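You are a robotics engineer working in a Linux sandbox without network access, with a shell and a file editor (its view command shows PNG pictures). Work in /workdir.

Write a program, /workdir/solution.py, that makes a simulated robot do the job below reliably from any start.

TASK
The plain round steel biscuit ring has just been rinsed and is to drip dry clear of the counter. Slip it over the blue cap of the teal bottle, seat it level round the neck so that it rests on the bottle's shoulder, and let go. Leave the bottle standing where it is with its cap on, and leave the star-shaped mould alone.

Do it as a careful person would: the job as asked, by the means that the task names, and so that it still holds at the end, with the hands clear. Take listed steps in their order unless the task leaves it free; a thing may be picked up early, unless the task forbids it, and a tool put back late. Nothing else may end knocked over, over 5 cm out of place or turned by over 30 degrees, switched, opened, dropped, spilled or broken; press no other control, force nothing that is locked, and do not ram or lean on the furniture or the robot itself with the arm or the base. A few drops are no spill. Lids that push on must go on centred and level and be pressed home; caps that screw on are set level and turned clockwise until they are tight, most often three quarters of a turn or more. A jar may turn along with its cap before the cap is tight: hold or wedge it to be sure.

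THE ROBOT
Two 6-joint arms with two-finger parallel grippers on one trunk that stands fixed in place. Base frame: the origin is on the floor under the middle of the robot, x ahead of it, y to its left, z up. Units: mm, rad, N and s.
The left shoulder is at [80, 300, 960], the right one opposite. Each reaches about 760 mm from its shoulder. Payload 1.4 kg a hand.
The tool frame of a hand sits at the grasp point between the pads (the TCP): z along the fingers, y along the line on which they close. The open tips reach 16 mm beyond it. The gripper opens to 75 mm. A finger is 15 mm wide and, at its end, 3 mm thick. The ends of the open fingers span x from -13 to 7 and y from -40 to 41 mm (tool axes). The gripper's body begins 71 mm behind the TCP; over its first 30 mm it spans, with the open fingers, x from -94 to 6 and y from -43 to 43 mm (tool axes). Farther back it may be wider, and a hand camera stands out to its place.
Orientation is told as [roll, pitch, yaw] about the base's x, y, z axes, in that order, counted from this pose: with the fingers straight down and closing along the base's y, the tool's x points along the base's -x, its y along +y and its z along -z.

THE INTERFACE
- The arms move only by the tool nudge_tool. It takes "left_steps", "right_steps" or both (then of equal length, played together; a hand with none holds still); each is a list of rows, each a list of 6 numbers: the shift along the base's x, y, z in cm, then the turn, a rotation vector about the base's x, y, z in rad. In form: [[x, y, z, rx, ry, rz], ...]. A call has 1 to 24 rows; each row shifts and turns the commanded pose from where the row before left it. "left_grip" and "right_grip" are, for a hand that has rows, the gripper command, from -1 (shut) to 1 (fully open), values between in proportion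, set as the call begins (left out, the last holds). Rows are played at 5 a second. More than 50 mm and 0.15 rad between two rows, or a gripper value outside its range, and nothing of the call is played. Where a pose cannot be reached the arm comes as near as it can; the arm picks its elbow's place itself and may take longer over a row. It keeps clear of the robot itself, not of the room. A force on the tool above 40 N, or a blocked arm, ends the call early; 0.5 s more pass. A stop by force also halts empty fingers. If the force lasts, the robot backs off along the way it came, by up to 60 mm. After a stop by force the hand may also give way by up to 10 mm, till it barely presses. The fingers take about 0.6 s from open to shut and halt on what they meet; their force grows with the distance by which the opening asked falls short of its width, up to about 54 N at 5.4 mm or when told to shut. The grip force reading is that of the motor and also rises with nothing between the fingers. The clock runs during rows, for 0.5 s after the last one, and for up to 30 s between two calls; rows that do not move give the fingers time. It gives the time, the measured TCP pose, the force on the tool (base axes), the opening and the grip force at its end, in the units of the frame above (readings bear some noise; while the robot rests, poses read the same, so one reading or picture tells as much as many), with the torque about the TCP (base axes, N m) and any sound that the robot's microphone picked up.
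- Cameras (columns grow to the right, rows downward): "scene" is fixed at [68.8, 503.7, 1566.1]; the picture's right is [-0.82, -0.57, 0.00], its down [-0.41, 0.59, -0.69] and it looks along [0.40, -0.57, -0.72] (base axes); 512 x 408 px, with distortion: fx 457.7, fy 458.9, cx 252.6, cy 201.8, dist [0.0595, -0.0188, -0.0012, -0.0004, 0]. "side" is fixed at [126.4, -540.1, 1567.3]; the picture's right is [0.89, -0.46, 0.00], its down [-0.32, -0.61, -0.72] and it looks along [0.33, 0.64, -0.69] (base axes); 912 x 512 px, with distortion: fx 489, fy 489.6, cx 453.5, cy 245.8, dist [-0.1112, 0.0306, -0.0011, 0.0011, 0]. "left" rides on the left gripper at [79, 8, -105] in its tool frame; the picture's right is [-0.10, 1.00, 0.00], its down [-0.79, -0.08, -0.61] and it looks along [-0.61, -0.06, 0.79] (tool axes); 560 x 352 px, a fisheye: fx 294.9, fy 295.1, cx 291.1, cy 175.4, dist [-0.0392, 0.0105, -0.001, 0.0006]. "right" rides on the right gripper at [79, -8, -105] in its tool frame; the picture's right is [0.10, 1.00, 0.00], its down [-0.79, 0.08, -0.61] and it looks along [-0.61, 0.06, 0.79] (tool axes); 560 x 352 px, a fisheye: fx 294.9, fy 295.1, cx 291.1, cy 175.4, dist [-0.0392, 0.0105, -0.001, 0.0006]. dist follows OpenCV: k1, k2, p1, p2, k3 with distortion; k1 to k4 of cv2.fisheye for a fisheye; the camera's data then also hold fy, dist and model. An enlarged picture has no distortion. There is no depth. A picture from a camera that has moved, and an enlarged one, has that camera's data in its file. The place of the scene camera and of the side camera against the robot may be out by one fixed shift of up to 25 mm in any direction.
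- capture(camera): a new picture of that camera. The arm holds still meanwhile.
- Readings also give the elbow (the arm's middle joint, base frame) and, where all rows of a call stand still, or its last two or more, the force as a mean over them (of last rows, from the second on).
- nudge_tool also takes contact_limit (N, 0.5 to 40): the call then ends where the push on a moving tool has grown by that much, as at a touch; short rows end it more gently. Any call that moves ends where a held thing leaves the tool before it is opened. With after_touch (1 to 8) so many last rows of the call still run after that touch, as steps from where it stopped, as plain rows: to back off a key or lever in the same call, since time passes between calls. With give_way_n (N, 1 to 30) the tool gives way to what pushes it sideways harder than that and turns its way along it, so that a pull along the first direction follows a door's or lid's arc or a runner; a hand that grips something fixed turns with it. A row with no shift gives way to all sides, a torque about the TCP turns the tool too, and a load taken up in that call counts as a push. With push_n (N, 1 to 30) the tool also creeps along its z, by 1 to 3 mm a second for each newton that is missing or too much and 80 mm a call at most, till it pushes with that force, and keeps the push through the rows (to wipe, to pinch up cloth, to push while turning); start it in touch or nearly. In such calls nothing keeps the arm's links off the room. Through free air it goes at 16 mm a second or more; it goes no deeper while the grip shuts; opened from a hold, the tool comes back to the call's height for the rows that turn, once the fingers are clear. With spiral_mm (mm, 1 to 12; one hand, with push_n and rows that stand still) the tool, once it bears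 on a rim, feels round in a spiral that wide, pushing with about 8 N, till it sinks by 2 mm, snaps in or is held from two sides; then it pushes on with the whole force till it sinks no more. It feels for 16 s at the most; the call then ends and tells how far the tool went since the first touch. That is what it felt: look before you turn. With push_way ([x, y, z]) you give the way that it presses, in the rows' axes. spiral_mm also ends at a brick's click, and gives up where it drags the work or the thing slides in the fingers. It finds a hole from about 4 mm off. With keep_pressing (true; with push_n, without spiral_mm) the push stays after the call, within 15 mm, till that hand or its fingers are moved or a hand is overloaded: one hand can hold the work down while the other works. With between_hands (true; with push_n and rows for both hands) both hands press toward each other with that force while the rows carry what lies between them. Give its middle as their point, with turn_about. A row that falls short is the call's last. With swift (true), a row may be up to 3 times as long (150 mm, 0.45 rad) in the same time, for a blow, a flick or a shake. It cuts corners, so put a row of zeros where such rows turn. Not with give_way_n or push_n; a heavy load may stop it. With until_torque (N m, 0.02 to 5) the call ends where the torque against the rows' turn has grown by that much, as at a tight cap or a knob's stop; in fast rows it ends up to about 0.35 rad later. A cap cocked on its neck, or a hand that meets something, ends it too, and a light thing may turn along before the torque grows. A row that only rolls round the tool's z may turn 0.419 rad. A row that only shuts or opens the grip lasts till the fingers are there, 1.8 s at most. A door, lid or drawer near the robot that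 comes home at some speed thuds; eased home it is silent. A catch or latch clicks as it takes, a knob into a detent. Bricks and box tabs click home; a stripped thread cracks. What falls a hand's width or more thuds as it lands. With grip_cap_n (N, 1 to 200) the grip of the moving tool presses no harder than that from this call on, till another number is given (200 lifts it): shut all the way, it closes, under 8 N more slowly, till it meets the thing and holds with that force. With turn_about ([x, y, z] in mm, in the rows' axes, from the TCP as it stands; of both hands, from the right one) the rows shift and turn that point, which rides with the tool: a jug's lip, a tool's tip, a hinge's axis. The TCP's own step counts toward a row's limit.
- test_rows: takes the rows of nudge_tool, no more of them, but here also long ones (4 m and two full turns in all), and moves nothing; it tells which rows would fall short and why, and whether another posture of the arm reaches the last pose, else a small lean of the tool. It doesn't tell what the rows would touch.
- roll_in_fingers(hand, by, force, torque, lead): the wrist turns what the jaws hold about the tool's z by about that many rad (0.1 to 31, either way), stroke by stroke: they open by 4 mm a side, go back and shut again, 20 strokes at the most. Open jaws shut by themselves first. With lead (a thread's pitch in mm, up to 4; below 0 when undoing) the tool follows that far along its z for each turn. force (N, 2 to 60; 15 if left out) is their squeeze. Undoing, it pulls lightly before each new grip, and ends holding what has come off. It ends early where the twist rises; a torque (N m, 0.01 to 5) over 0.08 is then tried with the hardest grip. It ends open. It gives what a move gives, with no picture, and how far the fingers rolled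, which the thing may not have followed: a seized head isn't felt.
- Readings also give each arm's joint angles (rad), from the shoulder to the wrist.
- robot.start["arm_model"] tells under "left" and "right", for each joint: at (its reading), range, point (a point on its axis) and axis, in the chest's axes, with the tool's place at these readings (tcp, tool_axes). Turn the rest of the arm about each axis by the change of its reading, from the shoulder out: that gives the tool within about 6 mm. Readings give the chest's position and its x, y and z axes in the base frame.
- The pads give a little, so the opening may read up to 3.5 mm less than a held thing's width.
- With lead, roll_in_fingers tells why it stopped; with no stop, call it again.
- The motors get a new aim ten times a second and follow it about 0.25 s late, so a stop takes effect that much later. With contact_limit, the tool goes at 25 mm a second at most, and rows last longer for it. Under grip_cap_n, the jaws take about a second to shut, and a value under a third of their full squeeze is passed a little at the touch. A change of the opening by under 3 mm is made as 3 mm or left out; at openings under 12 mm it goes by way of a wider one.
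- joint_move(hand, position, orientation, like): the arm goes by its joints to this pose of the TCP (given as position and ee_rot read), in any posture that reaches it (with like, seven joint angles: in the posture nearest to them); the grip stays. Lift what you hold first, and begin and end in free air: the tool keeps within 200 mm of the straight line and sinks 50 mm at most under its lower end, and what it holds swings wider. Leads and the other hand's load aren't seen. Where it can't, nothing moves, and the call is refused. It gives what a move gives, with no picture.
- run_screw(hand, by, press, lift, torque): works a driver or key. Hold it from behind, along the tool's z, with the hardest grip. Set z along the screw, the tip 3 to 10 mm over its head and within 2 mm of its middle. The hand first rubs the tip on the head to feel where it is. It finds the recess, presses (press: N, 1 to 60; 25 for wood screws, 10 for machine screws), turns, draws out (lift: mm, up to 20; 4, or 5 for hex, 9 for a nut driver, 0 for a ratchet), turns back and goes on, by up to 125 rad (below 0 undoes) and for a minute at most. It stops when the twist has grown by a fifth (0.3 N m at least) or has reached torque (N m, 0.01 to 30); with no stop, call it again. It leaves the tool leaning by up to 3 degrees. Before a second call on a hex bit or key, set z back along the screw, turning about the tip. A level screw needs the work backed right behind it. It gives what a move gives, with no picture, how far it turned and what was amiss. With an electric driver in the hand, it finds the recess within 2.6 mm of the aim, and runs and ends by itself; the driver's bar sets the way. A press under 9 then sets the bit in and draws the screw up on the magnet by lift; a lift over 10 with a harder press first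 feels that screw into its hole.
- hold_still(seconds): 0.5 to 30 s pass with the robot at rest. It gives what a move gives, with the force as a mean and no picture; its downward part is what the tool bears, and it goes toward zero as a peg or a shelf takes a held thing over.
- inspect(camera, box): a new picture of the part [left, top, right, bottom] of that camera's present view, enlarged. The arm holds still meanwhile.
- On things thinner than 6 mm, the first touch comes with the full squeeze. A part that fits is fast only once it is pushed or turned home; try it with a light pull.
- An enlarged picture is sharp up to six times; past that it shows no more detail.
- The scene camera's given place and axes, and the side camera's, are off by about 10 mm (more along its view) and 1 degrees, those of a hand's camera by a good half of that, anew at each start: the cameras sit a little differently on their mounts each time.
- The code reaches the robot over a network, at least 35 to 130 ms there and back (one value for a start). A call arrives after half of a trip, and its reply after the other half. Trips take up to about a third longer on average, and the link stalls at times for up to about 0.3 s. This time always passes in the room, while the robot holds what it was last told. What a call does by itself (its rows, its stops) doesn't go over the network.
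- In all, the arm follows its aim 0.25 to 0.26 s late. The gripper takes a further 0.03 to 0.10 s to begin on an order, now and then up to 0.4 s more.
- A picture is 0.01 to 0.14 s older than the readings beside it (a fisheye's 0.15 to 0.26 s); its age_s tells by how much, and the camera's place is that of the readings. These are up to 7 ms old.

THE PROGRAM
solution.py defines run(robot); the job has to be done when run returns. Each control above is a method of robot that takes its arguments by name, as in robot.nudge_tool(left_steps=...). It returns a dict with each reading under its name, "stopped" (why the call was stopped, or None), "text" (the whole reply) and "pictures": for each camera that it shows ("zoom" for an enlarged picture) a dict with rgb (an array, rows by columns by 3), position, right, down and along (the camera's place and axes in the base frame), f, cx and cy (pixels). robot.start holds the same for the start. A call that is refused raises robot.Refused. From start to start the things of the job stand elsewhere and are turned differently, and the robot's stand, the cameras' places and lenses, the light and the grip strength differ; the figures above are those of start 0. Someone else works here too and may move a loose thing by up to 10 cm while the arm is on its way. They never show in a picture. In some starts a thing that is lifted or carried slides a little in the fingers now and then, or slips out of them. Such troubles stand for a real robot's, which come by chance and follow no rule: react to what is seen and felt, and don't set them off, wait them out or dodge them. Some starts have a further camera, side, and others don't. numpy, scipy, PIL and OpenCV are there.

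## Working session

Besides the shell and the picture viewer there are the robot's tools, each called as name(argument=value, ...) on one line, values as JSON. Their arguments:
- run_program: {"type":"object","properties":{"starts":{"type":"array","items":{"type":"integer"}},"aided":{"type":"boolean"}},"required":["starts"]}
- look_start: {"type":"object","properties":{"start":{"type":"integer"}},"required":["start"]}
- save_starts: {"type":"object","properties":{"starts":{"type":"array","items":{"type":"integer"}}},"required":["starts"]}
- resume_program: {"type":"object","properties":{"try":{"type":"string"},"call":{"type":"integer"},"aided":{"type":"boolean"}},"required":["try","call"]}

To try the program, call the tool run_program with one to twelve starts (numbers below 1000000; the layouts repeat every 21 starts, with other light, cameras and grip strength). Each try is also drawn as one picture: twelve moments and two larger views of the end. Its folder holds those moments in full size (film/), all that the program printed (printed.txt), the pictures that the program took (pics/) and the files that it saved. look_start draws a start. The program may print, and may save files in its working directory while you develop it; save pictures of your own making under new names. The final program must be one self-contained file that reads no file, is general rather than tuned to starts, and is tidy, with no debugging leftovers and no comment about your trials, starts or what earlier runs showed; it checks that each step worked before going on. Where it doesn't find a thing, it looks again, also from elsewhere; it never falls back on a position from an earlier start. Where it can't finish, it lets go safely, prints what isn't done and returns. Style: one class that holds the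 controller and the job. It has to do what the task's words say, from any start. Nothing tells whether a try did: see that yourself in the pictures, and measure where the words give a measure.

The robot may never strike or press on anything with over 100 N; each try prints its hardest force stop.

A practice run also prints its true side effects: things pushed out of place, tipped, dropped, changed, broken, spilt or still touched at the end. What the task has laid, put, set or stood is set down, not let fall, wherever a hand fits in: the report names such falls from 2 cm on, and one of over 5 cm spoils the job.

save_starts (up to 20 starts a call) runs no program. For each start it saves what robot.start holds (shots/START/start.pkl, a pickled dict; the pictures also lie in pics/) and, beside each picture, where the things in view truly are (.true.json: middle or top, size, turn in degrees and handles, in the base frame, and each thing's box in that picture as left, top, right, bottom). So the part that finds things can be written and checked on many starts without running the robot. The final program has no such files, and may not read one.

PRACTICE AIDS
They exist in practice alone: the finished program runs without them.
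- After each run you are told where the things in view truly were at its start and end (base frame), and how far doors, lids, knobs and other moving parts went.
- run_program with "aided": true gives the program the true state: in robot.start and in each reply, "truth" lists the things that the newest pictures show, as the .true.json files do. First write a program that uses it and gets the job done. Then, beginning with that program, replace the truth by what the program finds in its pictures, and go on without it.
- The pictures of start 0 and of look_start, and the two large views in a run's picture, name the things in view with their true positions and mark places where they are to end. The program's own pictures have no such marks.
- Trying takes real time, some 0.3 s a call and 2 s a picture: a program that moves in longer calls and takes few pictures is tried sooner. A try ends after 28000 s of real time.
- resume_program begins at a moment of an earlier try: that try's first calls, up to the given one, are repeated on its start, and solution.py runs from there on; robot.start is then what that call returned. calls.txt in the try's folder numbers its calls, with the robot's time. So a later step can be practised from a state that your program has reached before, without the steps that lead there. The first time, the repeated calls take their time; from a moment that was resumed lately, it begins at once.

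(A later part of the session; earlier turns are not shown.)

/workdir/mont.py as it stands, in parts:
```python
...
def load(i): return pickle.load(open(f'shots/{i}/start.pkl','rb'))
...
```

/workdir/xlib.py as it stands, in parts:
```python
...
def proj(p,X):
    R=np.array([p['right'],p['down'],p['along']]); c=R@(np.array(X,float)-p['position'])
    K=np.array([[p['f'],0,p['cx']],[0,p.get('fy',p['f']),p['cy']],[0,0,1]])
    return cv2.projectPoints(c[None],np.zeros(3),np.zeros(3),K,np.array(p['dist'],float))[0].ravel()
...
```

View /workdir/pics/z.png

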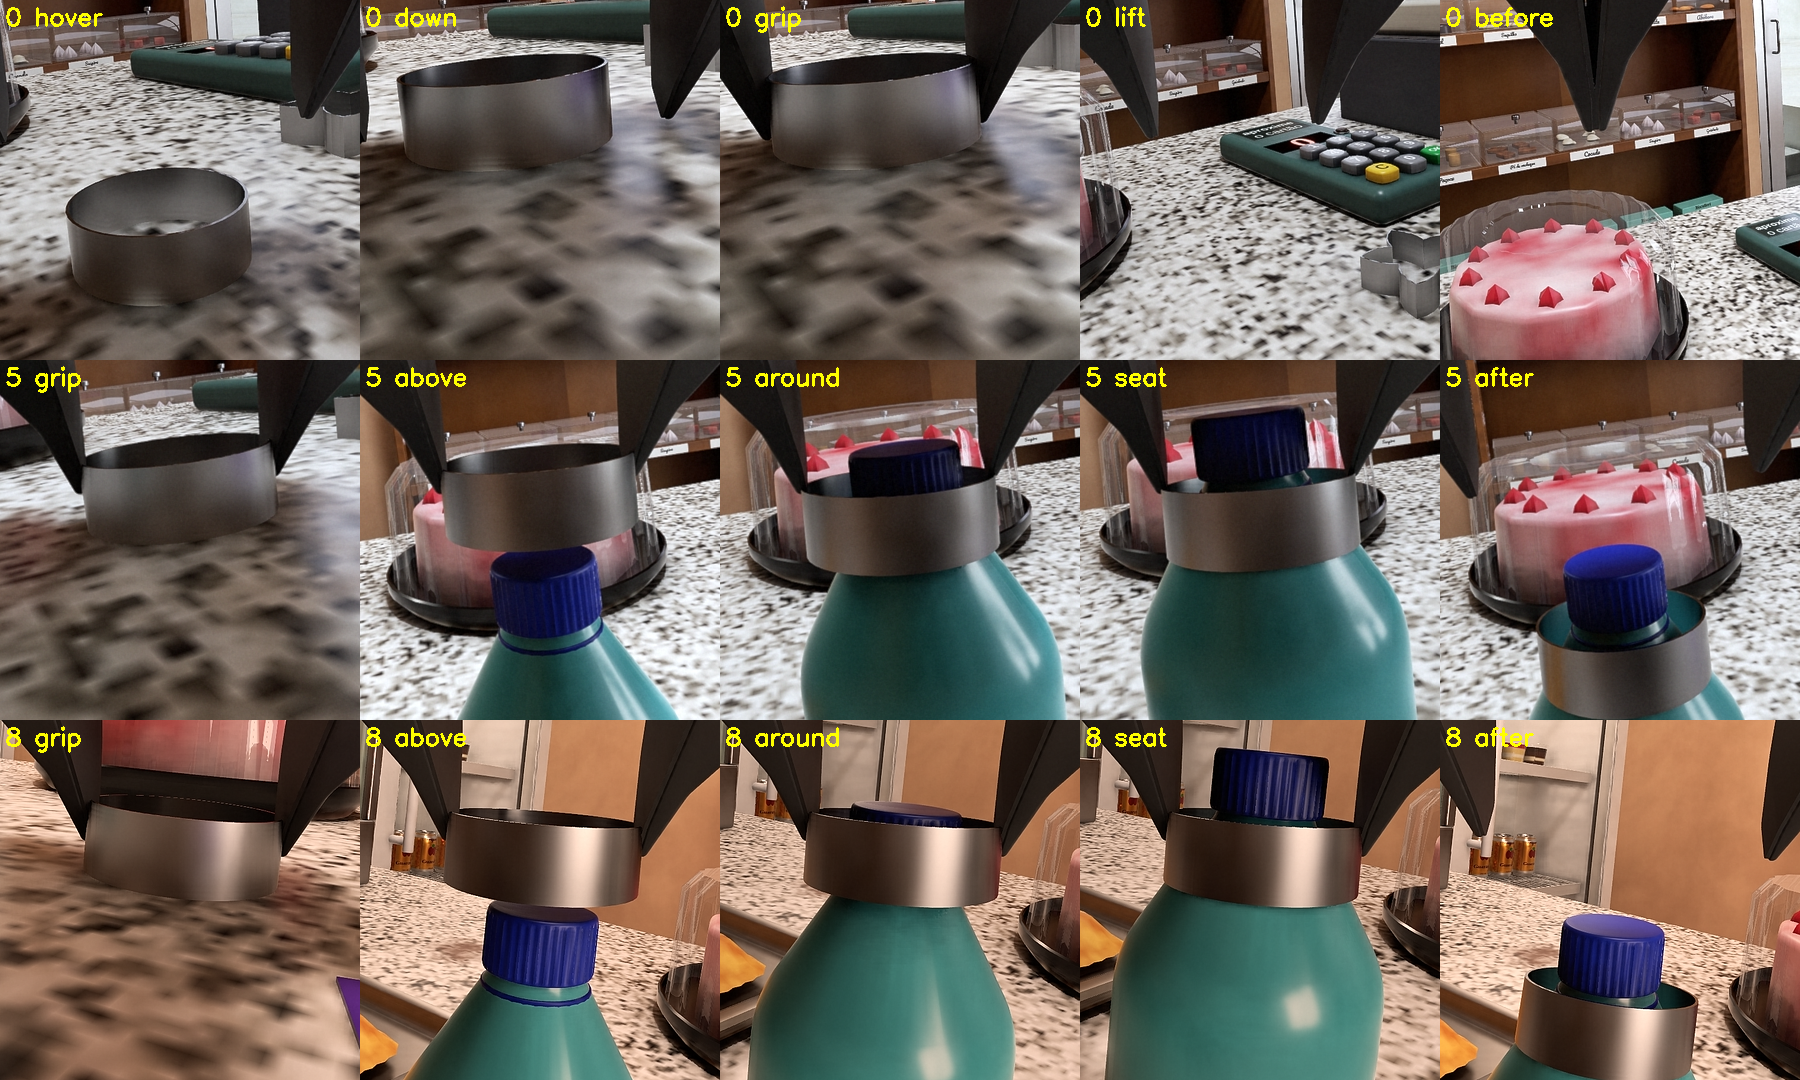

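```bash
cd /workdir; cat > vis.py <<'E'
import cv2
import numpy as np
from scipy.spatial.transform import Rotation

UP = np.array([0.0, 0.0, 1.0])
RING_RADIUS, RING_HEIGHT = 25.0, 18.0
# The bottle's outline as (depth under the cap's top, radius).
CAP_RADIUS, CAP_HEIGHT, BOTTLE_HEIGHT = 15.0, 16.0, 119.0
BODY = np.array([[20, 15], [25, 18], [30, 21], [35, 24], [40, 27], [45, 30], [50, 33], [55, 35], [60, 35.5], [70, 35.5], [110, 35.5]])


def unit(v):
    return v / np.linalg.norm(v, axis=-1, keepdims=True)


def turn(vector):
    return cv2.Rodrigues(np.asarray(vector, float))[0]


def turn_of(matrix):
    return Rotation.from_matrix(matrix).as_rotvec()


def axes_of(pic):
    return np.array([pic["right"], pic["down"], pic["along"]])


def lens_gain(pic, r):
    """By how much the lens scales a pinhole radius r."""
    k = pic.get("dist")
    if k is None:
        return np.ones_like(r)
    if pic["model"] == "fisheye":
        t = np.arctan(r)
        return t * np.polyval([k[3], k[2], k[1], k[0], 1], t * t) / np.maximum(r, 1e-9)
    return np.polyval([k[4], k[1], k[0], 1], np.minimum(r * r, 2.0))


def project(pic, points):
    """Pixels of points given in the base frame."""
    local = (points - pic["position"]) @ axes_of(pic).T
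    flat = local[..., :2] / np.maximum(local[..., 2:], 1e-3)
    flat = flat * lens_gain(pic, np.linalg.norm(flat, axis=-1, keepdims=True))
    return flat * [pic["f"], pic.get("fy", pic["f"])] + [pic["cx"], pic["cy"]]


def ray(pic, pixel):
    """Unit direction, in the base frame, in which a pixel looks."""
    seen = (np.asarray(pixel, float) - [pic["cx"], pic["cy"]]) / [pic["f"], pic.get("fy", pic["f"])]
    flat = seen
    for _ in range(30):
        flat = seen / lens_gain(pic, np.linalg.norm(flat, keepdims=True))
    return unit(np.append(flat, 1.0) @ axes_of(pic))


def inside(pic, pixels, margin=0.0):
    rows, columns = pic["rgb"].shape[:2]
    return np.all((pixels >= margin) & (pixels <= np.array([columns, rows]) - 1 - margin), axis=-1)


def sample(image, pixels):
    """Values of an image at an array of pixels."""
    flat = pixels.reshape(-1, pixels.shape[-2], 2).astype(np.float32)
    values = cv2.remap(image, flat, None, cv2.INTER_LINEAR, borderMode=cv2.BORDER_REPLICATE)
    return values.reshape(pixels.shape[:-1] + image.shape[2:])


def facing(pic, centre, axis):
    """Axes of a round thing (toward the camera, across, its own) and the camera's place in them."""
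    sight = pic["position"] - centre
    toward = unit(sight - axis * (sight @ axis))
    return np.array([toward, np.cross(axis, toward), axis]), sight @ toward, sight @ axis


def arc(radius, height, angles):
    points = np.c_[radius * np.cos(angles), radius * np.sin(angles), np.full(len(angles), height)]
    return points, np.c_[-np.sin(angles), np.cos(angles), np.zeros(len(angles))]


def ring_outline(pic, centre, axis):
    """Points and tangents of the ring's edges that the camera sees; centre is the ring's middle."""
    frame, far, high = facing(pic, centre, axis)
    half, angles = RING_HEIGHT / 2, np.linspace(-np.pi, np.pi, 72, endpoint=False)
    parts = []
    for height in (half, -half):
        points, tangents = arc(RING_RADIUS, height, angles)
        sight = [far, 0, high] - points
        share = -2 * np.sum(points[:, :2] * sight[:, :2], 1) / np.sum(sight[:, :2] ** 2, 1)
        seen = (share <= 0) | (np.abs(height + share * sight[:, 2]) > half + 0.5)
        parts.append((points[seen], tangents[seen]))
    side = np.arccos(min(1.0, RING_RADIUS / far))
    for height in np.linspace(-half + 1.5, half - 1.5, 9):
        parts.append((arc(RING_RADIUS, height, np.array([-side, side]))[0], np.tile(UP, (2, 1))))
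    points, tangents = map(np.vstack, zip(*parts))
    return centre + points @ frame, tangents @ frame


def bottle_outline(pic, top, axis):
    """Points and tangents of the bottle's edges that the camera sees; top is the middle of the cap's top."""
    frame, far, high = facing(pic, top, axis)
    depths = np.r_[np.arange(2.0, CAP_HEIGHT - 1, 1.5), np.arange(BODY[0, 0] + 1, BODY[-1, 0], 2.0)]
    radii = np.where(depths < CAP_HEIGHT, CAP_RADIUS, np.interp(depths, *BODY.T))
    slopes = np.interp(depths + 0.5, *BODY.T) - np.interp(depths - 0.5, *BODY.T)
    cosines = (radii - slopes * (depths + high)) / far
    parts = []
    for depth, radius, slope, cosine in zip(depths, radii, slopes, cosines):
        if abs(cosine) < 0.9:
            points, _ = arc(radius, -depth, np.arccos(cosine) * np.array([-1, 1]))
            parts.append((points, unit(np.c_[slope * points[:, :2] / radius, [-1, -1]])))
    half_circle = np.linspace(-1.25, 1.25, 17)
    parts.append(arc(CAP_RADIUS - 0.6, -0.2, half_circle + (np.pi if high > 0 else 0)))
    parts.append(arc(CAP_RADIUS - 0.2, -CAP_HEIGHT, half_circle))
    parts.append(arc(BODY[-1, 1] - 0.8, 1.5 - BOTTLE_HEIGHT, half_circle))
    points, tangents = map(np.vstack, zip(*parts))
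    return top + points @ frame, tangents @ frame


def steel_image(pic):
    """The picture with its shadows lifted."""
    return cv2.GaussianBlur(np.log(pic["rgb"].astype(np.float32) + 40), (0, 0), 0.7) * 100


def colour_image(pic):
    """How much more green and blue than red each pixel holds."""
    rgb = cv2.GaussianBlur(pic["rgb"].astype(np.float32), (0, 0), 0.7)
    return np.maximum(rgb[..., 1:] - rgb[..., :1], 0)


def normals_at(pic, points, tangents):
    pixels = project(pic, points)
    along = project(pic, points + 0.2 * tangents) - pixels
    return pixels, unit(along[..., ::-1] * [1, -1] + 1e-9)


def edges_across(image, pixels, normals, reach):
    """Edge strength along each normal, and the offsets at which it was taken."""
    offsets = np.arange(-reach - 1, reach + 1.01, 0.5)
    line = pixels[:, None] + offsets[:, None] * normals[:, None]
    aside = normals[:, None, ::-1] * [1, -1]
    profile = np.mean([sample(image, line + k * aside) for k in (-2, -1, 0, 1, 2)], 0)
    return np.linalg.norm(profile[:, 3:-1] - profile[:, 1:-3], axis=-1), offsets[2:-2]


def tilt_axes(axis):
    first = unit(np.cross(axis, UP if abs(axis[2]) < 0.7 else [0.0, 1.0, 0.0]))
    return np.array([first, np.cross(axis, first)])


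def refine(pic, image, outline, centre, axis, prior, reaches=(6, 4, 3, 2, 2, 2)):
    """Pull an outline onto the nearest edges. prior: (centre, axis, spread in mm, spread in rad)."""
    about = tilt_axes(prior[1])
    stiffness = np.r_[np.ones(3) / prior[2], np.ones(2) / prior[3]] ** 2
    for reach in reaches:
        points, tangents = outline(pic, centre, axis)
        pixels, normals = normals_at(pic, points, tangents)
        seen = inside(pic, pixels, 4)
        if seen.sum() < 20:
            return centre, axis, 0.0
        points, pixels, normals = points[seen], pixels[seen], normals[seen]
        strength, offsets = edges_across(image, pixels, normals, reach)
        weighed = strength * np.exp(-0.5 * (offsets / reach) ** 2)
        share = (weighed / (weighed.max(1, keepdims=True) + 1e-9)) ** 6
        found = share @ offsets / (share.sum(1) + 1e-9)
        weight = weighed.max(1) ** 2 / (weighed.max(1) ** 2 + 5.0 ** 2)
        motions = [np.broadcast_to(m, points.shape) for m in np.eye(3)] + [np.cross(a, points - centre) for a in about]
        slope = np.array([np.sum((project(pic, points + 1e-3 * m) - pixels) * normals, 1) * 1e3 for m in motions]).T
        off_prior = np.r_[centre - prior[0], about @ np.cross(prior[1], axis)]
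        step = np.zeros(5)
        for _ in range(4):
            trust = weight / (1 + ((found - slope @ step) / (0.3 * reach)) ** 2)
            weighted = slope.T * trust / 4
            step = np.linalg.solve(weighted @ slope + np.diag(stiffness), weighted @ found - stiffness * off_prior)
        centre, axis = centre + step[:3], turn(step[3:] @ about) @ axis
    return centre, axis, float(np.mean(weight * (np.abs(found - slope @ step) < 1.0)))


def fit(pic, image, outline, centre, axis, spread, lean, guesses=3000):
    """Place, axis and share of the outline found, for a thing within about spread mm and lean rad of a guess."""
    draws = np.random.default_rng(0).normal(size=(guesses, 5))
    shifts, turns = draws[:, :3] * spread, draws[:, 3:] @ tilt_axes(axis) * lean
    points, tangents = outline(pic, centre, axis)
    points, tangents = points[::2], tangents[::2]
    moved = points + shifts[:, None] + np.cross(turns[:, None], points - centre)
    pixels, normals = normals_at(pic, moved, tangents)
    soft = cv2.GaussianBlur(image, (0, 0), 1.5)
    step = np.linalg.norm(sample(soft, pixels + 2 * normals) - sample(soft, pixels - 2 * normals), axis=-1)
    score = np.mean(step / (step + 15) * inside(pic, pixels), 1)
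    prior = (centre, axis, spread, lean)
    fits = [refine(pic, image, outline, centre + shifts[k], turn(turns[k]) @ axis, prior) for k in np.argsort(-score)[:12]]
    fits.append(refine(pic, image, outline, centre, axis, prior))
    return max(fits, key=lambda found: found[2])
E
cat > t1.py <<'E'
import pickle,glob,time,sys
import vis
from vis import *
np.set_printoptions(suppress=True,precision=1,linewidth=170)
def draw(pic,outline,c,a,col=(255,255,0),im=None):
    im=pic['rgb'].copy() if im is None else im
    for p in project(pic,outline(pic,c,a)[0]):
        if inside(pic,p): im[int(round(p[1])),int(round(p[0]))]=col
    return im
if __name__=='__main__':
  for st in (0,5,8):
    for e in pickle.load(open(f'runs/006_start{st}/log.pkl','rb')):
        pic=e['pic']; tag=e['tag']; out=f'{st} {tag:13s}'
        if st==0 and tag=='lift': break
        if 'bottle' not in tag:
            T=np.array(e['ring']['centre']); t=time.time()
            c,a,q=fit(pic,steel_image(pic),ring_outline,T,UP,8,.05)
            d=np.linalg.norm(T-pic['position'])
            out+=f' ring {c-T} tilt {np.degrees(a[:2])} q {q:.2f} dist {np.linalg.norm(c-pic["position"])/d:.3f} t {time.time()-t:.1f}'
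        if 'bottle' in tag or tag in('before','above','around','low','seat','open','after'):
            T=np.array(e['cap']['centre'])+8*UP
            c,a,q=fit(pic,colour_image(pic),bottle_outline,T,UP,8,.05)
            out+=f' | bottle {c-T} tilt {np.degrees(a[:2])} q {q:.2f} dist {np.linalg.norm(c-pic["position"])/np.linalg.norm(T-pic["position"]):.3f}'
        print(out)
E
python3 t1.py | sed 's/  */ /g; s/\[ /[/g'
```

```text
0 scene_ring ring [-18.8 14.4 12.4] tilt [-0.2 -0.3] q 0.68 dist 0.974 t 0.1
0 scene_bottle | bottle [-6.5 0.9 -3.1] tilt [1. -1.1] q 0.74 dist 0.998
0 side_ring ring [12.2 -17.5 -5.9] tilt [-4. -1.6] q 0.31 dist 1.001 t 0.1
0 side_bottle | bottle [-22.8 18.4 -10.2] tilt [0.8 -0.2] q 0.83 dist 1.010
0 far_full ring [-6.2 -8.2 6.6] tilt [0.9 1. ] q 0.90 dist 0.986 t 0.1
0 far ring [-9.7 -5. 11.4] tilt [1.2 1. ] q 0.86 dist 0.968 t 0.1
0 mid ring [-4.1 0.2 8.7] tilt [0.7 1. ] q 0.83 dist 0.966 t 0.1
0 hover ring [-1.7 3.8 6.5] tilt [0.3 0.6] q 0.76 dist 0.965 t 0.1
0 down ring [0.3 4.2 5.3] tilt [0.2 1.1] q 0.87 dist 0.978 t 0.1
0 grip ring [0.9 5.6 5. ] tilt [0.2 1.1] q 0.82 dist 0.977 t 0.1
5 scene_ring ring [15.5 -15.1 -9.1] tilt [2. 1.1] q 0.37 dist 1.001 t 0.1
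5 scene_bottle | bottle [14.3 -10. -19.1] tilt [-1.8 -1. ] q 0.32 dist 1.006
5 side_ring ring [12.1 -20.2 13.2] tilt [-0.5 0.6] q 0.85 dist 0.971 t 0.1
5 side_bottle | bottle [-4.9 -6.5 -8.7] tilt [-0.2 0.3] q 0.82 dist 1.005
5 far_full ring [-0.1 3.1 -6.8] tilt [2.1 0.9] q 0.94 dist 1.010 t 0.1
5 far ring [-4.5 5.1 -1.5] tilt [2.7 0.8] q 0.89 dist 0.991 t 0.1
5 mid ring [-0.7 -3.4 -0.7] tilt [2.5 1.6] q 0.83 dist 1.003 t 0.1
5 hover ring [2.3 -5. -2. ] tilt [2.6 2.4] q 0.82 dist 1.026 t 0.1
5 down ring [3.7 -4.8 -2.1] tilt [2.3 2.4] q 0.83 dist 1.039 t 0.1
5 grip ring [5.7 -5. -2.5] tilt [2.2 2.5] q 0.83 dist 1.053 t 0.1
5 lift ring [5.5 -7. -2.9] tilt [3.1 2.3] q 0.82 dist 1.057 t 0.1
5 before ring [7.8 -5.3 -4.3] tilt [3. 1.] q 0.80 dist 1.066 t 0.1 | bottle [8.5 -4.2 -6.1] tilt [3.2 2.6] q 0.84 dist 1.058
5 above ring [6.3 -5. -4.6] tilt [3.1 0.8] q 0.81 dist 1.056 t 0.1 | bottle [10.5 -6.5 -5.4] tilt [3.8 2.4] q 0.71 dist 1.085
5 around ring [6. -7.9 -3.8] tilt [4. 0.2] q 0.73 dist 1.055 t 0.1 | bottle [8.2 -6.9 -5.2] tilt [1.2 2.9] q 0.42 dist 1.072
5 low ring [5.5 -8.1 -3.3] tilt [4.2 0.2] q 0.71 dist 1.050 t 0.1 | bottle [7.6 -7.1 -5.1] tilt [1.1 2.8] q 0.38 dist 1.067
5 seat ring [5.7 -7.8 -4. ] tilt [6.4 0.4] q 0.74 dist 1.053 t 0.1 | bottle [7.5 -6.5 -6.7] tilt [1.2 3.1] q 0.41 dist 1.065
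5 open ring [6. -7.3 -4.6] tilt [6.5 1.4] q 0.75 dist 1.056 t 0.1 | bottle [7.9 -6.5 -5.9] tilt [0.8 2.9] q 0.39 dist 1.067
5 after ring [4.1 -7.6 -3.1] tilt [5.8 1.3] q 0.76 dist 1.034 t 0.1 | bottle [9.8 -7.5 -4.7] tilt [2.9 2.5] q 0.65 dist 1.073
8 scene_ring ring [-3.9 19.3 9.4] tilt [0.2 -0.2] q 0.85 dist 0.982 t 0.1
8 scene_bottle | bottle [8.8 5.1 -9.7] tilt [0.6 -0.4] q 0.73 dist 1.010
8 side_ring ring [-5.2 3.3 18.9] tilt [0.4 0.3] q 0.75 dist 0.983 t 0.2
8 side_bottle | bottle [9.3 16.5 -4.7] tilt [-0.2 -0.3] q 0.73 dist 1.019
8 far_full ring [2.9 -3.1 -1.3] tilt [1.7 -0.4] q 0.93 dist 1.006 t 0.1
8 far ring [-0.6 -3.7 2.3] tilt [1.5 -0.3] q 0.92 dist 0.992 t 0.1
8 mid ring [4.5 -6.1 1.6] tilt [1.4 -0.9] q 0.88 dist 1.004 t 0.1
8 hover ring [6.2 -6.9 0.4] tilt [1.2 -1.2] q 0.89 dist 1.019 t 0.1
8 down ring [7.1 -7.3 -0.6] tilt [0.7 -1.1] q 0.81 dist 1.030 t 0.1
8 grip ring [8.7 -6. -1. ] tilt [1.1 -1.2] q 0.77 dist 1.044 t 0.1
8 lift ring [9.3 -6.7 -0.7] tilt [0.5 -1.4] q 0.88 dist 1.045 t 0.1
8 before ring [9.8 -3.8 0.1] tilt [-1.4 -1.2] q 0.88 dist 1.041 t 0.1 | bottle [14.1 -0.5 -1.1] tilt [1.9 -1. ] q 0.67 dist 1.064
8 above ring [11.5 -6.3 0.5] tilt [-1.4 -0.6] q 0.85 dist 1.041 t 0.1 | bottle [14.5 -3.1 -3. ] tilt [-1.7 -1.8] q 0.49 dist 1.075
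8 around ring [10.1 -6.4 0.4] tilt [3.1 1.7] q 0.76 dist 1.032 t 0.1 | bottle [11.9 -7.1 -4.3] tilt [-5.4 -5. ] q 0.33 dist 1.045
8 low ring [8.9 -4.4 0. ] tilt [2.7 1.4] q 0.71 dist 1.034 t 0.1 | bottle [12.6 -2.3 -1.8] tilt [-1.7 -2.2] q 0.34 dist 1.066
8 seat ring [9.1 -5. 1.1] tilt [2.3 1.4] q 0.74 dist 1.031 t 0.1 | bottle [14.6 -2.4 0.2] tilt [-3.1 -1.4] q 0.27 dist 1.076
8 open ring [8. -6.4 2.2] tilt [7.2 0.4] q 0.69 dist 1.017 t 0.1 | bottle [17.4 -1.4 0.4] tilt [-0.9 -1.1] q 0.37 dist 1.099
8 after ring [7.9 -5. 4. ] tilt [6.1 0.3] q 0.65 dist 1.011 t 0.1 | bottle [13.4 -2. 0.6] tilt [1.7 -1.1] q 0.51 dist 1.061
```

```bash
cd /workdir; cat > cal.py <<'E'
import pickle,glob,time,sys
import vis
from vis import *
np.set_printoptions(suppress=True,precision=2,linewidth=170)
E=[]
for st in (0,5,8):
    for e in pickle.load(open(f'runs/006_start{st}/log.pkl','rb')):
        if st==0 and e['tag']=='lift': break
        E.append(e)
def resid(pic,img,outline,c,a,reach=3):
    P,T=outline(pic,c,a); px,n=normals_at(pic,P,T); ok=inside(pic,px,6)
    s,o=edges_across(img,px,n,reach); w=(s/s.max(1,keepdims=True))**8; f=w@o/w.sum(1)
    return P[ok],n[ok],px[ok],f[ok],s.max(1)[ok]
rs=[e for e in E if e['tag'] in('far','mid','hover','lift','above')]
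st=[fit(e['pic'],steel_image(e['pic']),ring_outline,np.array(e['ring']['centre']),UP,8,.05) for e in rs]
for R in (24.5,25,25.3,25.6,26,26.5):
    vis.RING_RADIUS=R; out=[]
    for e,(c,a,q) in zip(rs,st):
        pic=e['pic']; img=steel_image(pic); c0=pic['position']+(c-pic['position'])*R/25
        c,a,q=refine(pic,img,ring_outline,c0,a,(c0,a,10,.1))
        f=resid(pic,img,ring_outline,c,a)[3]; out.append(np.mean(np.minimum(f*f,1)))
    print(R,np.mean(out).round(4),np.array(out))
bs=[e for e in E if 'bottle' in e['tag'] or e['tag'] in('before','above')]
D=np.array([20,22,25,30,35,40,45,48,51,54,57,60,65,70,90,110.]); vis.BODY=np.c_[D,np.interp(D,*BODY.T)]
for it in range(7):
    rows=[];qs=[];tl=[];ex=[]
    for e in bs:
        pic=e['pic']; img=colour_image(pic); T=np.array(e['cap']['centre'])+8*UP
        c,a,q=fit(pic,img,bottle_outline,T,UP,8,.03); qs.append(q); tl.append(np.linalg.norm(c-pic['position'])/np.linalg.norm(T-pic['position']))
        if q<.45: continue
        P,n,px,f,s=resid(pic,img,bottle_outline,c,a,5)
        d=(c-P)@a; rad=unit(P-c+d[:,None]*a); g=np.sum((project(pic,P+.01*rad)-px)*n,1)*100
        gz=np.sum((project(pic,P+.01*a)-px)*n,1)*100
        for k in range(len(P)):
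            if s[k]<8: continue
            if abs(d[k]-.2)<.01 or abs(d[k]-16)<.01 or abs(d[k]-117.5)<.01: ex.append((round(d[k]),f[k]/gz[k],'bottle' in e['tag']))
            else: rows.append((d[k],f[k]/g[k]))
    rows=np.array(rows); ex=np.array(ex)
    corr=np.array([np.median(rows[np.abs(rows[:,0]-d)<(1.6 if d<62 else 5),1]) for d in D])
    corr-=np.mean(corr[-3:])*vis.BODY[:,1]/35.5
    vis.BODY[:,1]+=corr
    if it in(0,6): print(np.array(qs),np.array(tl),'\ncap',np.median(rows[rows[:,0]<16,1]),[(k,b,np.median(ex[(ex[:,0]==k)&(ex[:,2]==b),1]).round(2)) for k,b in ((0,0),(0,1),(16,0),(16,1),(118,1))],'\n',vis.BODY.T)
E
python3 cal.py
```

```text
24.5 0.365 [0.31 0.38 0.49 0.29 0.42 0.44 0.44 0.46 0.23 0.28 0.36 0.31 0.32]
25 0.3315 [0.29 0.35 0.48 0.28 0.36 0.37 0.37 0.35 0.22 0.26 0.31 0.31 0.34]
25.3 0.3122 [0.3  0.36 0.42 0.29 0.35 0.33 0.38 0.3  0.22 0.27 0.25 0.27 0.3 ]
25.6 0.312 [0.33 0.39 0.39 0.31 0.37 0.35 0.35 0.24 0.24 0.3  0.25 0.28 0.25]
26 0.3635 [0.36 0.45 0.44 0.35 0.42 0.44 0.38 0.31 0.28 0.38 0.33 0.34 0.25]
26.5 0.4648 [0.43 0.52 0.56 0.41 0.5  0.55 0.47 0.44 0.35 0.52 0.43 0.43 0.42]
[0.74 0.81 0.31 0.82 0.84 0.71 0.72 0.73 0.64 0.49] [1.   1.01 1.01 1.   1.06 1.08 1.01 1.02 1.06 1.08] 
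cap -0.07848668973513487 [(0, 0, np.float64(0.07)), (0, 1, np.float64(0.01)), (16, 0, np.float64(0.07)), (16, 1, np.float64(-0.2)), (118, 1, np.float64(0.48))] 
 [[ 20.    22.    25.    30.    35.    40.    45.    48.    51.    54.    57.    60.    65.    70.    90.   110.  ]
 [ 16.17  16.36  17.74  20.62  23.73  26.72  29.73  31.61  33.23  34.41  34.99  35.45  35.52  35.52  35.54  35.44]]
[0.74 0.82 0.31 0.87 0.84 0.65 0.79 0.81 0.74 0.5 ] [1.   1.   1.01 1.   1.05 1.07 1.01 1.01 1.07 1.08] 
cap -0.11666542194721666 [(0, 0, np.float64(-0.21)), (0, 1, np.float64(-0.24)), (16, 0, np.float64(0.05)), (16, 1, np.float64(-0.23)), (118, 1, np.float64(0.13))] 
 [[ 20.    22.    25.    30.    35.    40.    45.    48.    51.    54.    57.    60.    65.    70.    90.   110.  ]
 [ 15.45  15.6   17.24  20.24  23.24  26.25  29.19  30.97  32.67  34.07  34.73  35.35  35.46  35.45  35.56  35.5 ]]/workdir/cal.py:12: RuntimeWarning: invalid value encountered in divide
  s,o=edges_across(img,px,n,reach); w=(s/s.max(1,keepdims=True))**8; f=w@o/w.sum(1)
```

```bash
cd /workdir; python3 - <<'E'
s=open('vis.py').read()
s=s.replace("RING_RADIUS, RING_HEIGHT = 25.0, 18.0","RING_RADIUS, RING_HEIGHT = 25.55, 18.0")
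s=s.replace("BODY = np.array([[20, 15], [25, 18], [30, 21], [35, 24], [40, 27], [45, 30], [50, 33], [55, 35], [60, 35.5], [70, 35.5], [110, 35.5]])","BODY = np.array([[23, 16.05], [50, 32.2], [53, 33.7], [56, 34.6], [61, 35.5], [112, 35.5]])")
s=s.replace("= 15.0, 16.0, 119.0","= 14.9, 16.0, 119.0")
open('vis.py','w').write(s)
E
cat > t2.py <<'E'
import pickle
from vis import *
np.set_printoptions(suppress=True,precision=1,linewidth=170)
ims=[]
for st in (0,5,8):
    L=[e for e in pickle.load(open(f'runs/006_start{st}/log.pkl','rb')) if e['tag'] in('far','mid','hover')]
    m=np.max([e['pic']['rgb'] for e in L],0); pic=L[0]['pic']; p,R=L[0]['pose']
    print((pic['position']-p)@R,(axes_of(pic)@R*100),pic['f'],pic['cx'],pic['cy'])
    for y in (-38.5,38.5):
        u=project(pic,p+R@[3,y,16]); cv2.circle(m,tuple(map(int,u)),2,(255,0,0),-1)
    ims.append(m[300:480,80:500])
cv2.imwrite('pics/z.png',cv2.resize(np.vstack(ims),None,fx=2,fy=2,interpolation=cv2.INTER_CUBIC)[...,::-1])
E
python3 t2.py
```

```text
[  78.9    7.9 -105.7] [[ -9.9  99.5  -0. ]
 [-78.8  -7.8 -61.1]
 [-60.8  -6.   79.1]] 549.5 296.4 441.0
[  79.     8.  -105.3] [[ -9.6  99.5   0.1]
 [-78.7  -7.6 -61.3]
 [-61.   -5.9  79. ]] 549.5 296.4 441.0
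[  79.6   -7.9 -104.4] [[  9.7  99.5  -0. ]
 [-78.7   7.7 -61.2]
 [-60.9   6.   79.1]] 549.5 296.4 441.0
```

View /workdir/pics/z.png

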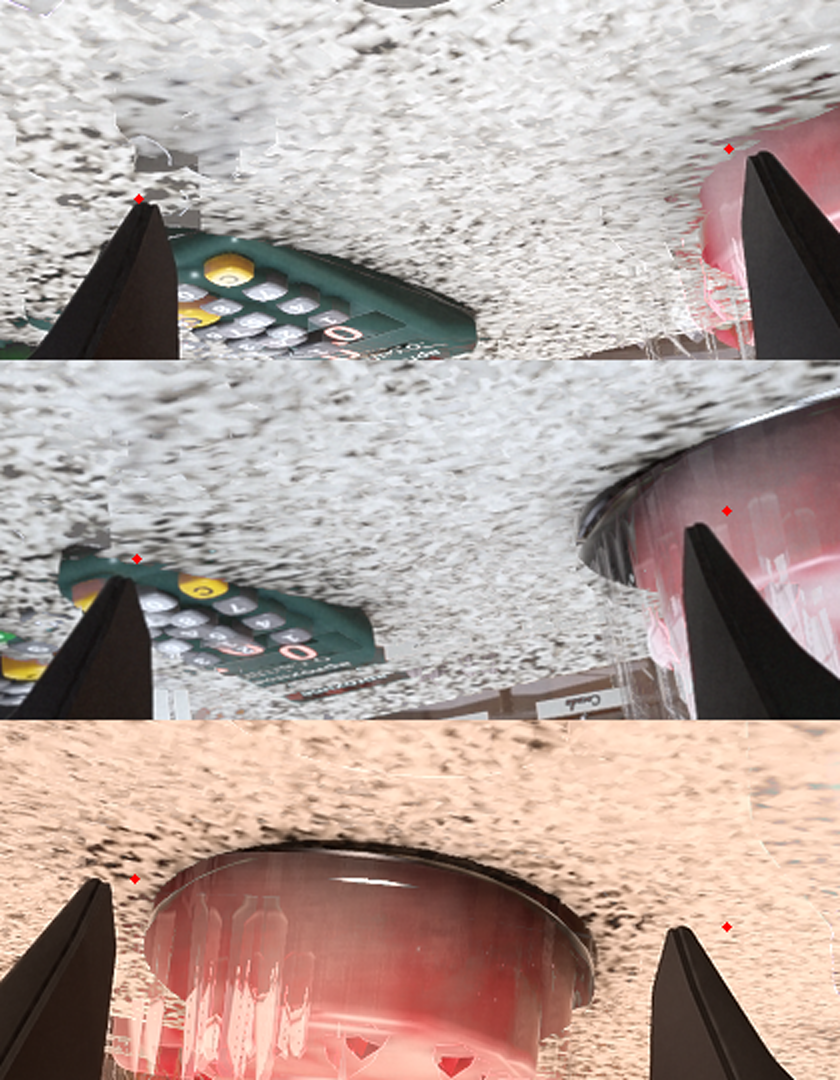

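```bash
cd /workdir; cat > t2.py <<'E'
import pickle
from vis import *
from scipy.optimize import least_squares
np.set_printoptions(suppress=True,precision=1,linewidth=170)
L=[e for e in pickle.load(open(f'runs/006_start8/log.pkl','rb')) if e['tag'] in('far','mid','hover')]
m=np.max([e['pic']['rgb'] for e in L],0); pic=dict(L[0]['pic']); p,R=L[0]['pose']
g=cv2.resize(cv2.GaussianBlur(m[...,0].astype(np.float32),(0,0),.6),None,fx=4,fy=4,interpolation=cv2.INTER_LINEAR)
mask=(g<135).astype(np.uint8); mask[:1400]=0; mask[1900:]=0
n,lab=cv2.connectedComponents(mask)
C=[]
for u,v in ((120,430),(425,450)):
    c=cv2.findContours((lab==lab[v*4,u*4]).astype(np.uint8),cv2.RETR_EXTERNAL,cv2.CHAIN_APPROX_NONE)[0][0][:,0]
    C.append((c+.5)/4-.5)
ap=[c[c[:,1]<c[:,1].min()+1].mean(0) for c in C]; print(ap)
pic['position']=np.array([79,-8,-105.]); 
for k in('right','down','along'): pic[k]=pic[k]@R
A=np.array([[2.5,-38.5,16],[2.5,38.5,16]])
sh=least_squares(lambda s:(project(pic,A+s)-ap).ravel(),np.zeros(3)).x; print(sh); pic['position']=pic['position']-sh
for c,a,sg in zip(C,ap,(-1,1)):
    print('finger',sg)
    for dv in (1,3,6,12,20,28,36,44,55,66):
        row=c[np.abs(c[:,1]-a[1]-dv)<.3]
        if not len(row): continue
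        lo,hi=row[row[:,0].argmin()],row[row[:,0].argmax()]
        inn,out=(hi,lo) if sg<0 else (lo,hi)
        r=ray(pic,inn); P=pic['position']+r*(sg*37.5-pic['position'][1])/r[1]
        r=ray(pic,out); Q=[pic['position']+r*(x-pic['position'][0])/r[0] for x in (2.5,-3)]
        print(dv,P,*Q)
E
python3 t2.py
```

```text
[array([126. , 378.9]), array([420.5, 402.9])]
[-1.1 -5.8  0.3]
finger -1
1 [  2.1 -37.5  16. ] [  2.5 -39.2  15.2] [ -3.  -41.8  23.7]
3 [ -0.7 -37.5  19.7] [  2.5 -39.4  14.2] [ -3.  -42.   22.7]
6 [ -1.9 -37.5  20.2] [  2.5 -39.5  12.9] [ -3.  -42.2  21.2]
12 [ -3.7 -37.5  19.8] [  2.5 -40.1   9.9] [ -3.  -42.8  18. ]
20 [ -6.4 -37.5  20.1] [  2.5 -40.7   6.3] [ -3.  -43.5  14.2]
28 [ -9.  -37.5  20. ] [  2.5 -41.4   2.6] [ -3.  -44.2  10.3]
36 [-11.4 -37.5  19.5] [  2.5 -42.   -0.7] [ -3.  -44.9   6.7]
44 [-13.  -37.5  18.1] [  2.5 -60.8  -6.2] [ -3.  -65.    0.8]
55 [-15.2 -37.5  15.8] [  2.5 -59.2 -10.1] [ -3.  -63.3  -3.4]
66 [-17.3 -37.5  13.6] [  2.5 -57.7 -13.8] [ -3.  -61.6  -7.3]
finger 1
1 [ 1.1 37.5 17.4] [ 2.5 39.5 15.6] [-3.  42.4 24.2]
3 [ 0.1 37.5 18.1] [ 2.5 39.8 14.7] [-3.  42.7 23.2]
6 [-0.8 37.5 18.1] [ 2.5 40.  13.3] [-3.  43.  21.7]
12 [-2.9 37.5 18.1] [ 2.5 40.5 10.7] [-3.  43.5 18.9]
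20 [-5.7 37.5 18.1] [ 2.5 41.1  7.3] [-3.  44.2 15.2]
28 [-8.1 37.5 17.8] [ 2.5 41.7  3.9] [-3.  44.8 11.7]
36 [-10.3  37.5  17. ] [ 2.5 42.3  0.8] [-3.  45.5  8.3]
44 [-11.7  37.5  15.1] [ 2.5 42.9 -2.3] [-3.  46.1  5. ]
55 [-14.1  37.5  13.1] [ 2.5 43.6 -6.3] [-3.  46.9  0.7]
66 [-15.9  37.5  10.6] [  2.5  44.5 -10.2] [-3.  47.8 -3.4]
```

```bash
cd /workdir; cat >> vis.py <<'E'


# One open finger's outline as the hand camera sees it: (x, distance outward from the pad, z) in tool axes.
FINGER = np.array([[2.5, 6.5, -8.0], [2.5, 1.9, 15.6], [2.3, 0.1, 16.2], [-1.0, 0.0, 18.8], [-10.0, 0.0, 18.5], [-16.0, 0.0, 12.0]])


def finger_outline(rotation, width):
    """An outline function for both fingertips of a hand that is turned and opened so."""
    points, tangents = [], []
    for side in (-1, 1):
        corners = (FINGER + [0, width / 2, 0]) * [1, side, 1]
        for start, end, count in zip(corners, corners[1:], (14, 8, 4, 8, 6)):
            points.extend(np.linspace(start, end, count + 2)[1:-1])
            tangents.extend([unit(end - start)] * count)
    points, tangents = np.array(points) @ rotation.T, np.array(tangents) @ rotation.T

    def outline(pic, tcp, axis):
        roll = turn(np.cross(rotation[:, 0], axis))
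        return tcp + points @ roll.T, tangents @ roll.T
    return outline
E
cat > t2.py <<'E'
import pickle
from t1 import *
ims=[]
for st,tags in ((0,('far','mid','hover')),(0,('before','above','around','low')),(0,('lift',)),(5,('far','mid','hover')),(8,('far','mid','hover')),(8,('far',))):
    L=[e for e in pickle.load(open(f'runs/006_start{st}/log.pkl','rb')) if e['tag'] in tags]
    pic=dict(L[0]['pic']); pic['rgb']=np.max([e['pic']['rgb'] for e in L],0);  p,R=L[0]['pose']
    o=finger_outline(R,L[0]['width'])
    c,a,q=fit(pic,steel_image(pic),o,p,R[:,0],5,.015)
    print(st,tags,L[0]['width'],(c-p)@R,np.degrees(a@R)[1:],round(q,2),np.linalg.norm(c-pic['position']))
    ims.append(draw(pic,o,c,a)[350:480,80:500])
cv2.imwrite('pics/z.png',cv2.resize(np.vstack([np.hstack(ims[k:k+2]) for k in (0,2,4)]),None,fx=2,fy=2,interpolation=cv2.INTER_CUBIC)[...,::-1])
E
python3 t2.py
```

```text
0 ('far', 'mid', 'hover') 75.1 [ 3.4  2.3 -5.7] [ 0.1 -0.4] 0.96 125.35768228967585
0 ('before', 'above', 'around', 'low') 0.0 [ 0.3  2.8 -0.4] [0.1 0.1] 0.67 131.2386228836164
0 ('lift',) 38.9 [ 3.9  2.3 -6.2] [-0.6 -0.1] 0.93 124.48066770492412
5 ('far', 'mid', 'hover') 75.1 [-1.8 -3.8  0.6] [-0.7 -0.2] 0.98 133.7609069355942
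8 ('far', 'mid', 'hover') 75.0 [-0.9 -5.5  1.6] [-0.1 -0.4] 0.98 133.08835158002412
8 ('far',) 75.0 [-0.9 -5.5  1.6] [-0.1 -0.3] 0.98 133.11176783849518
```

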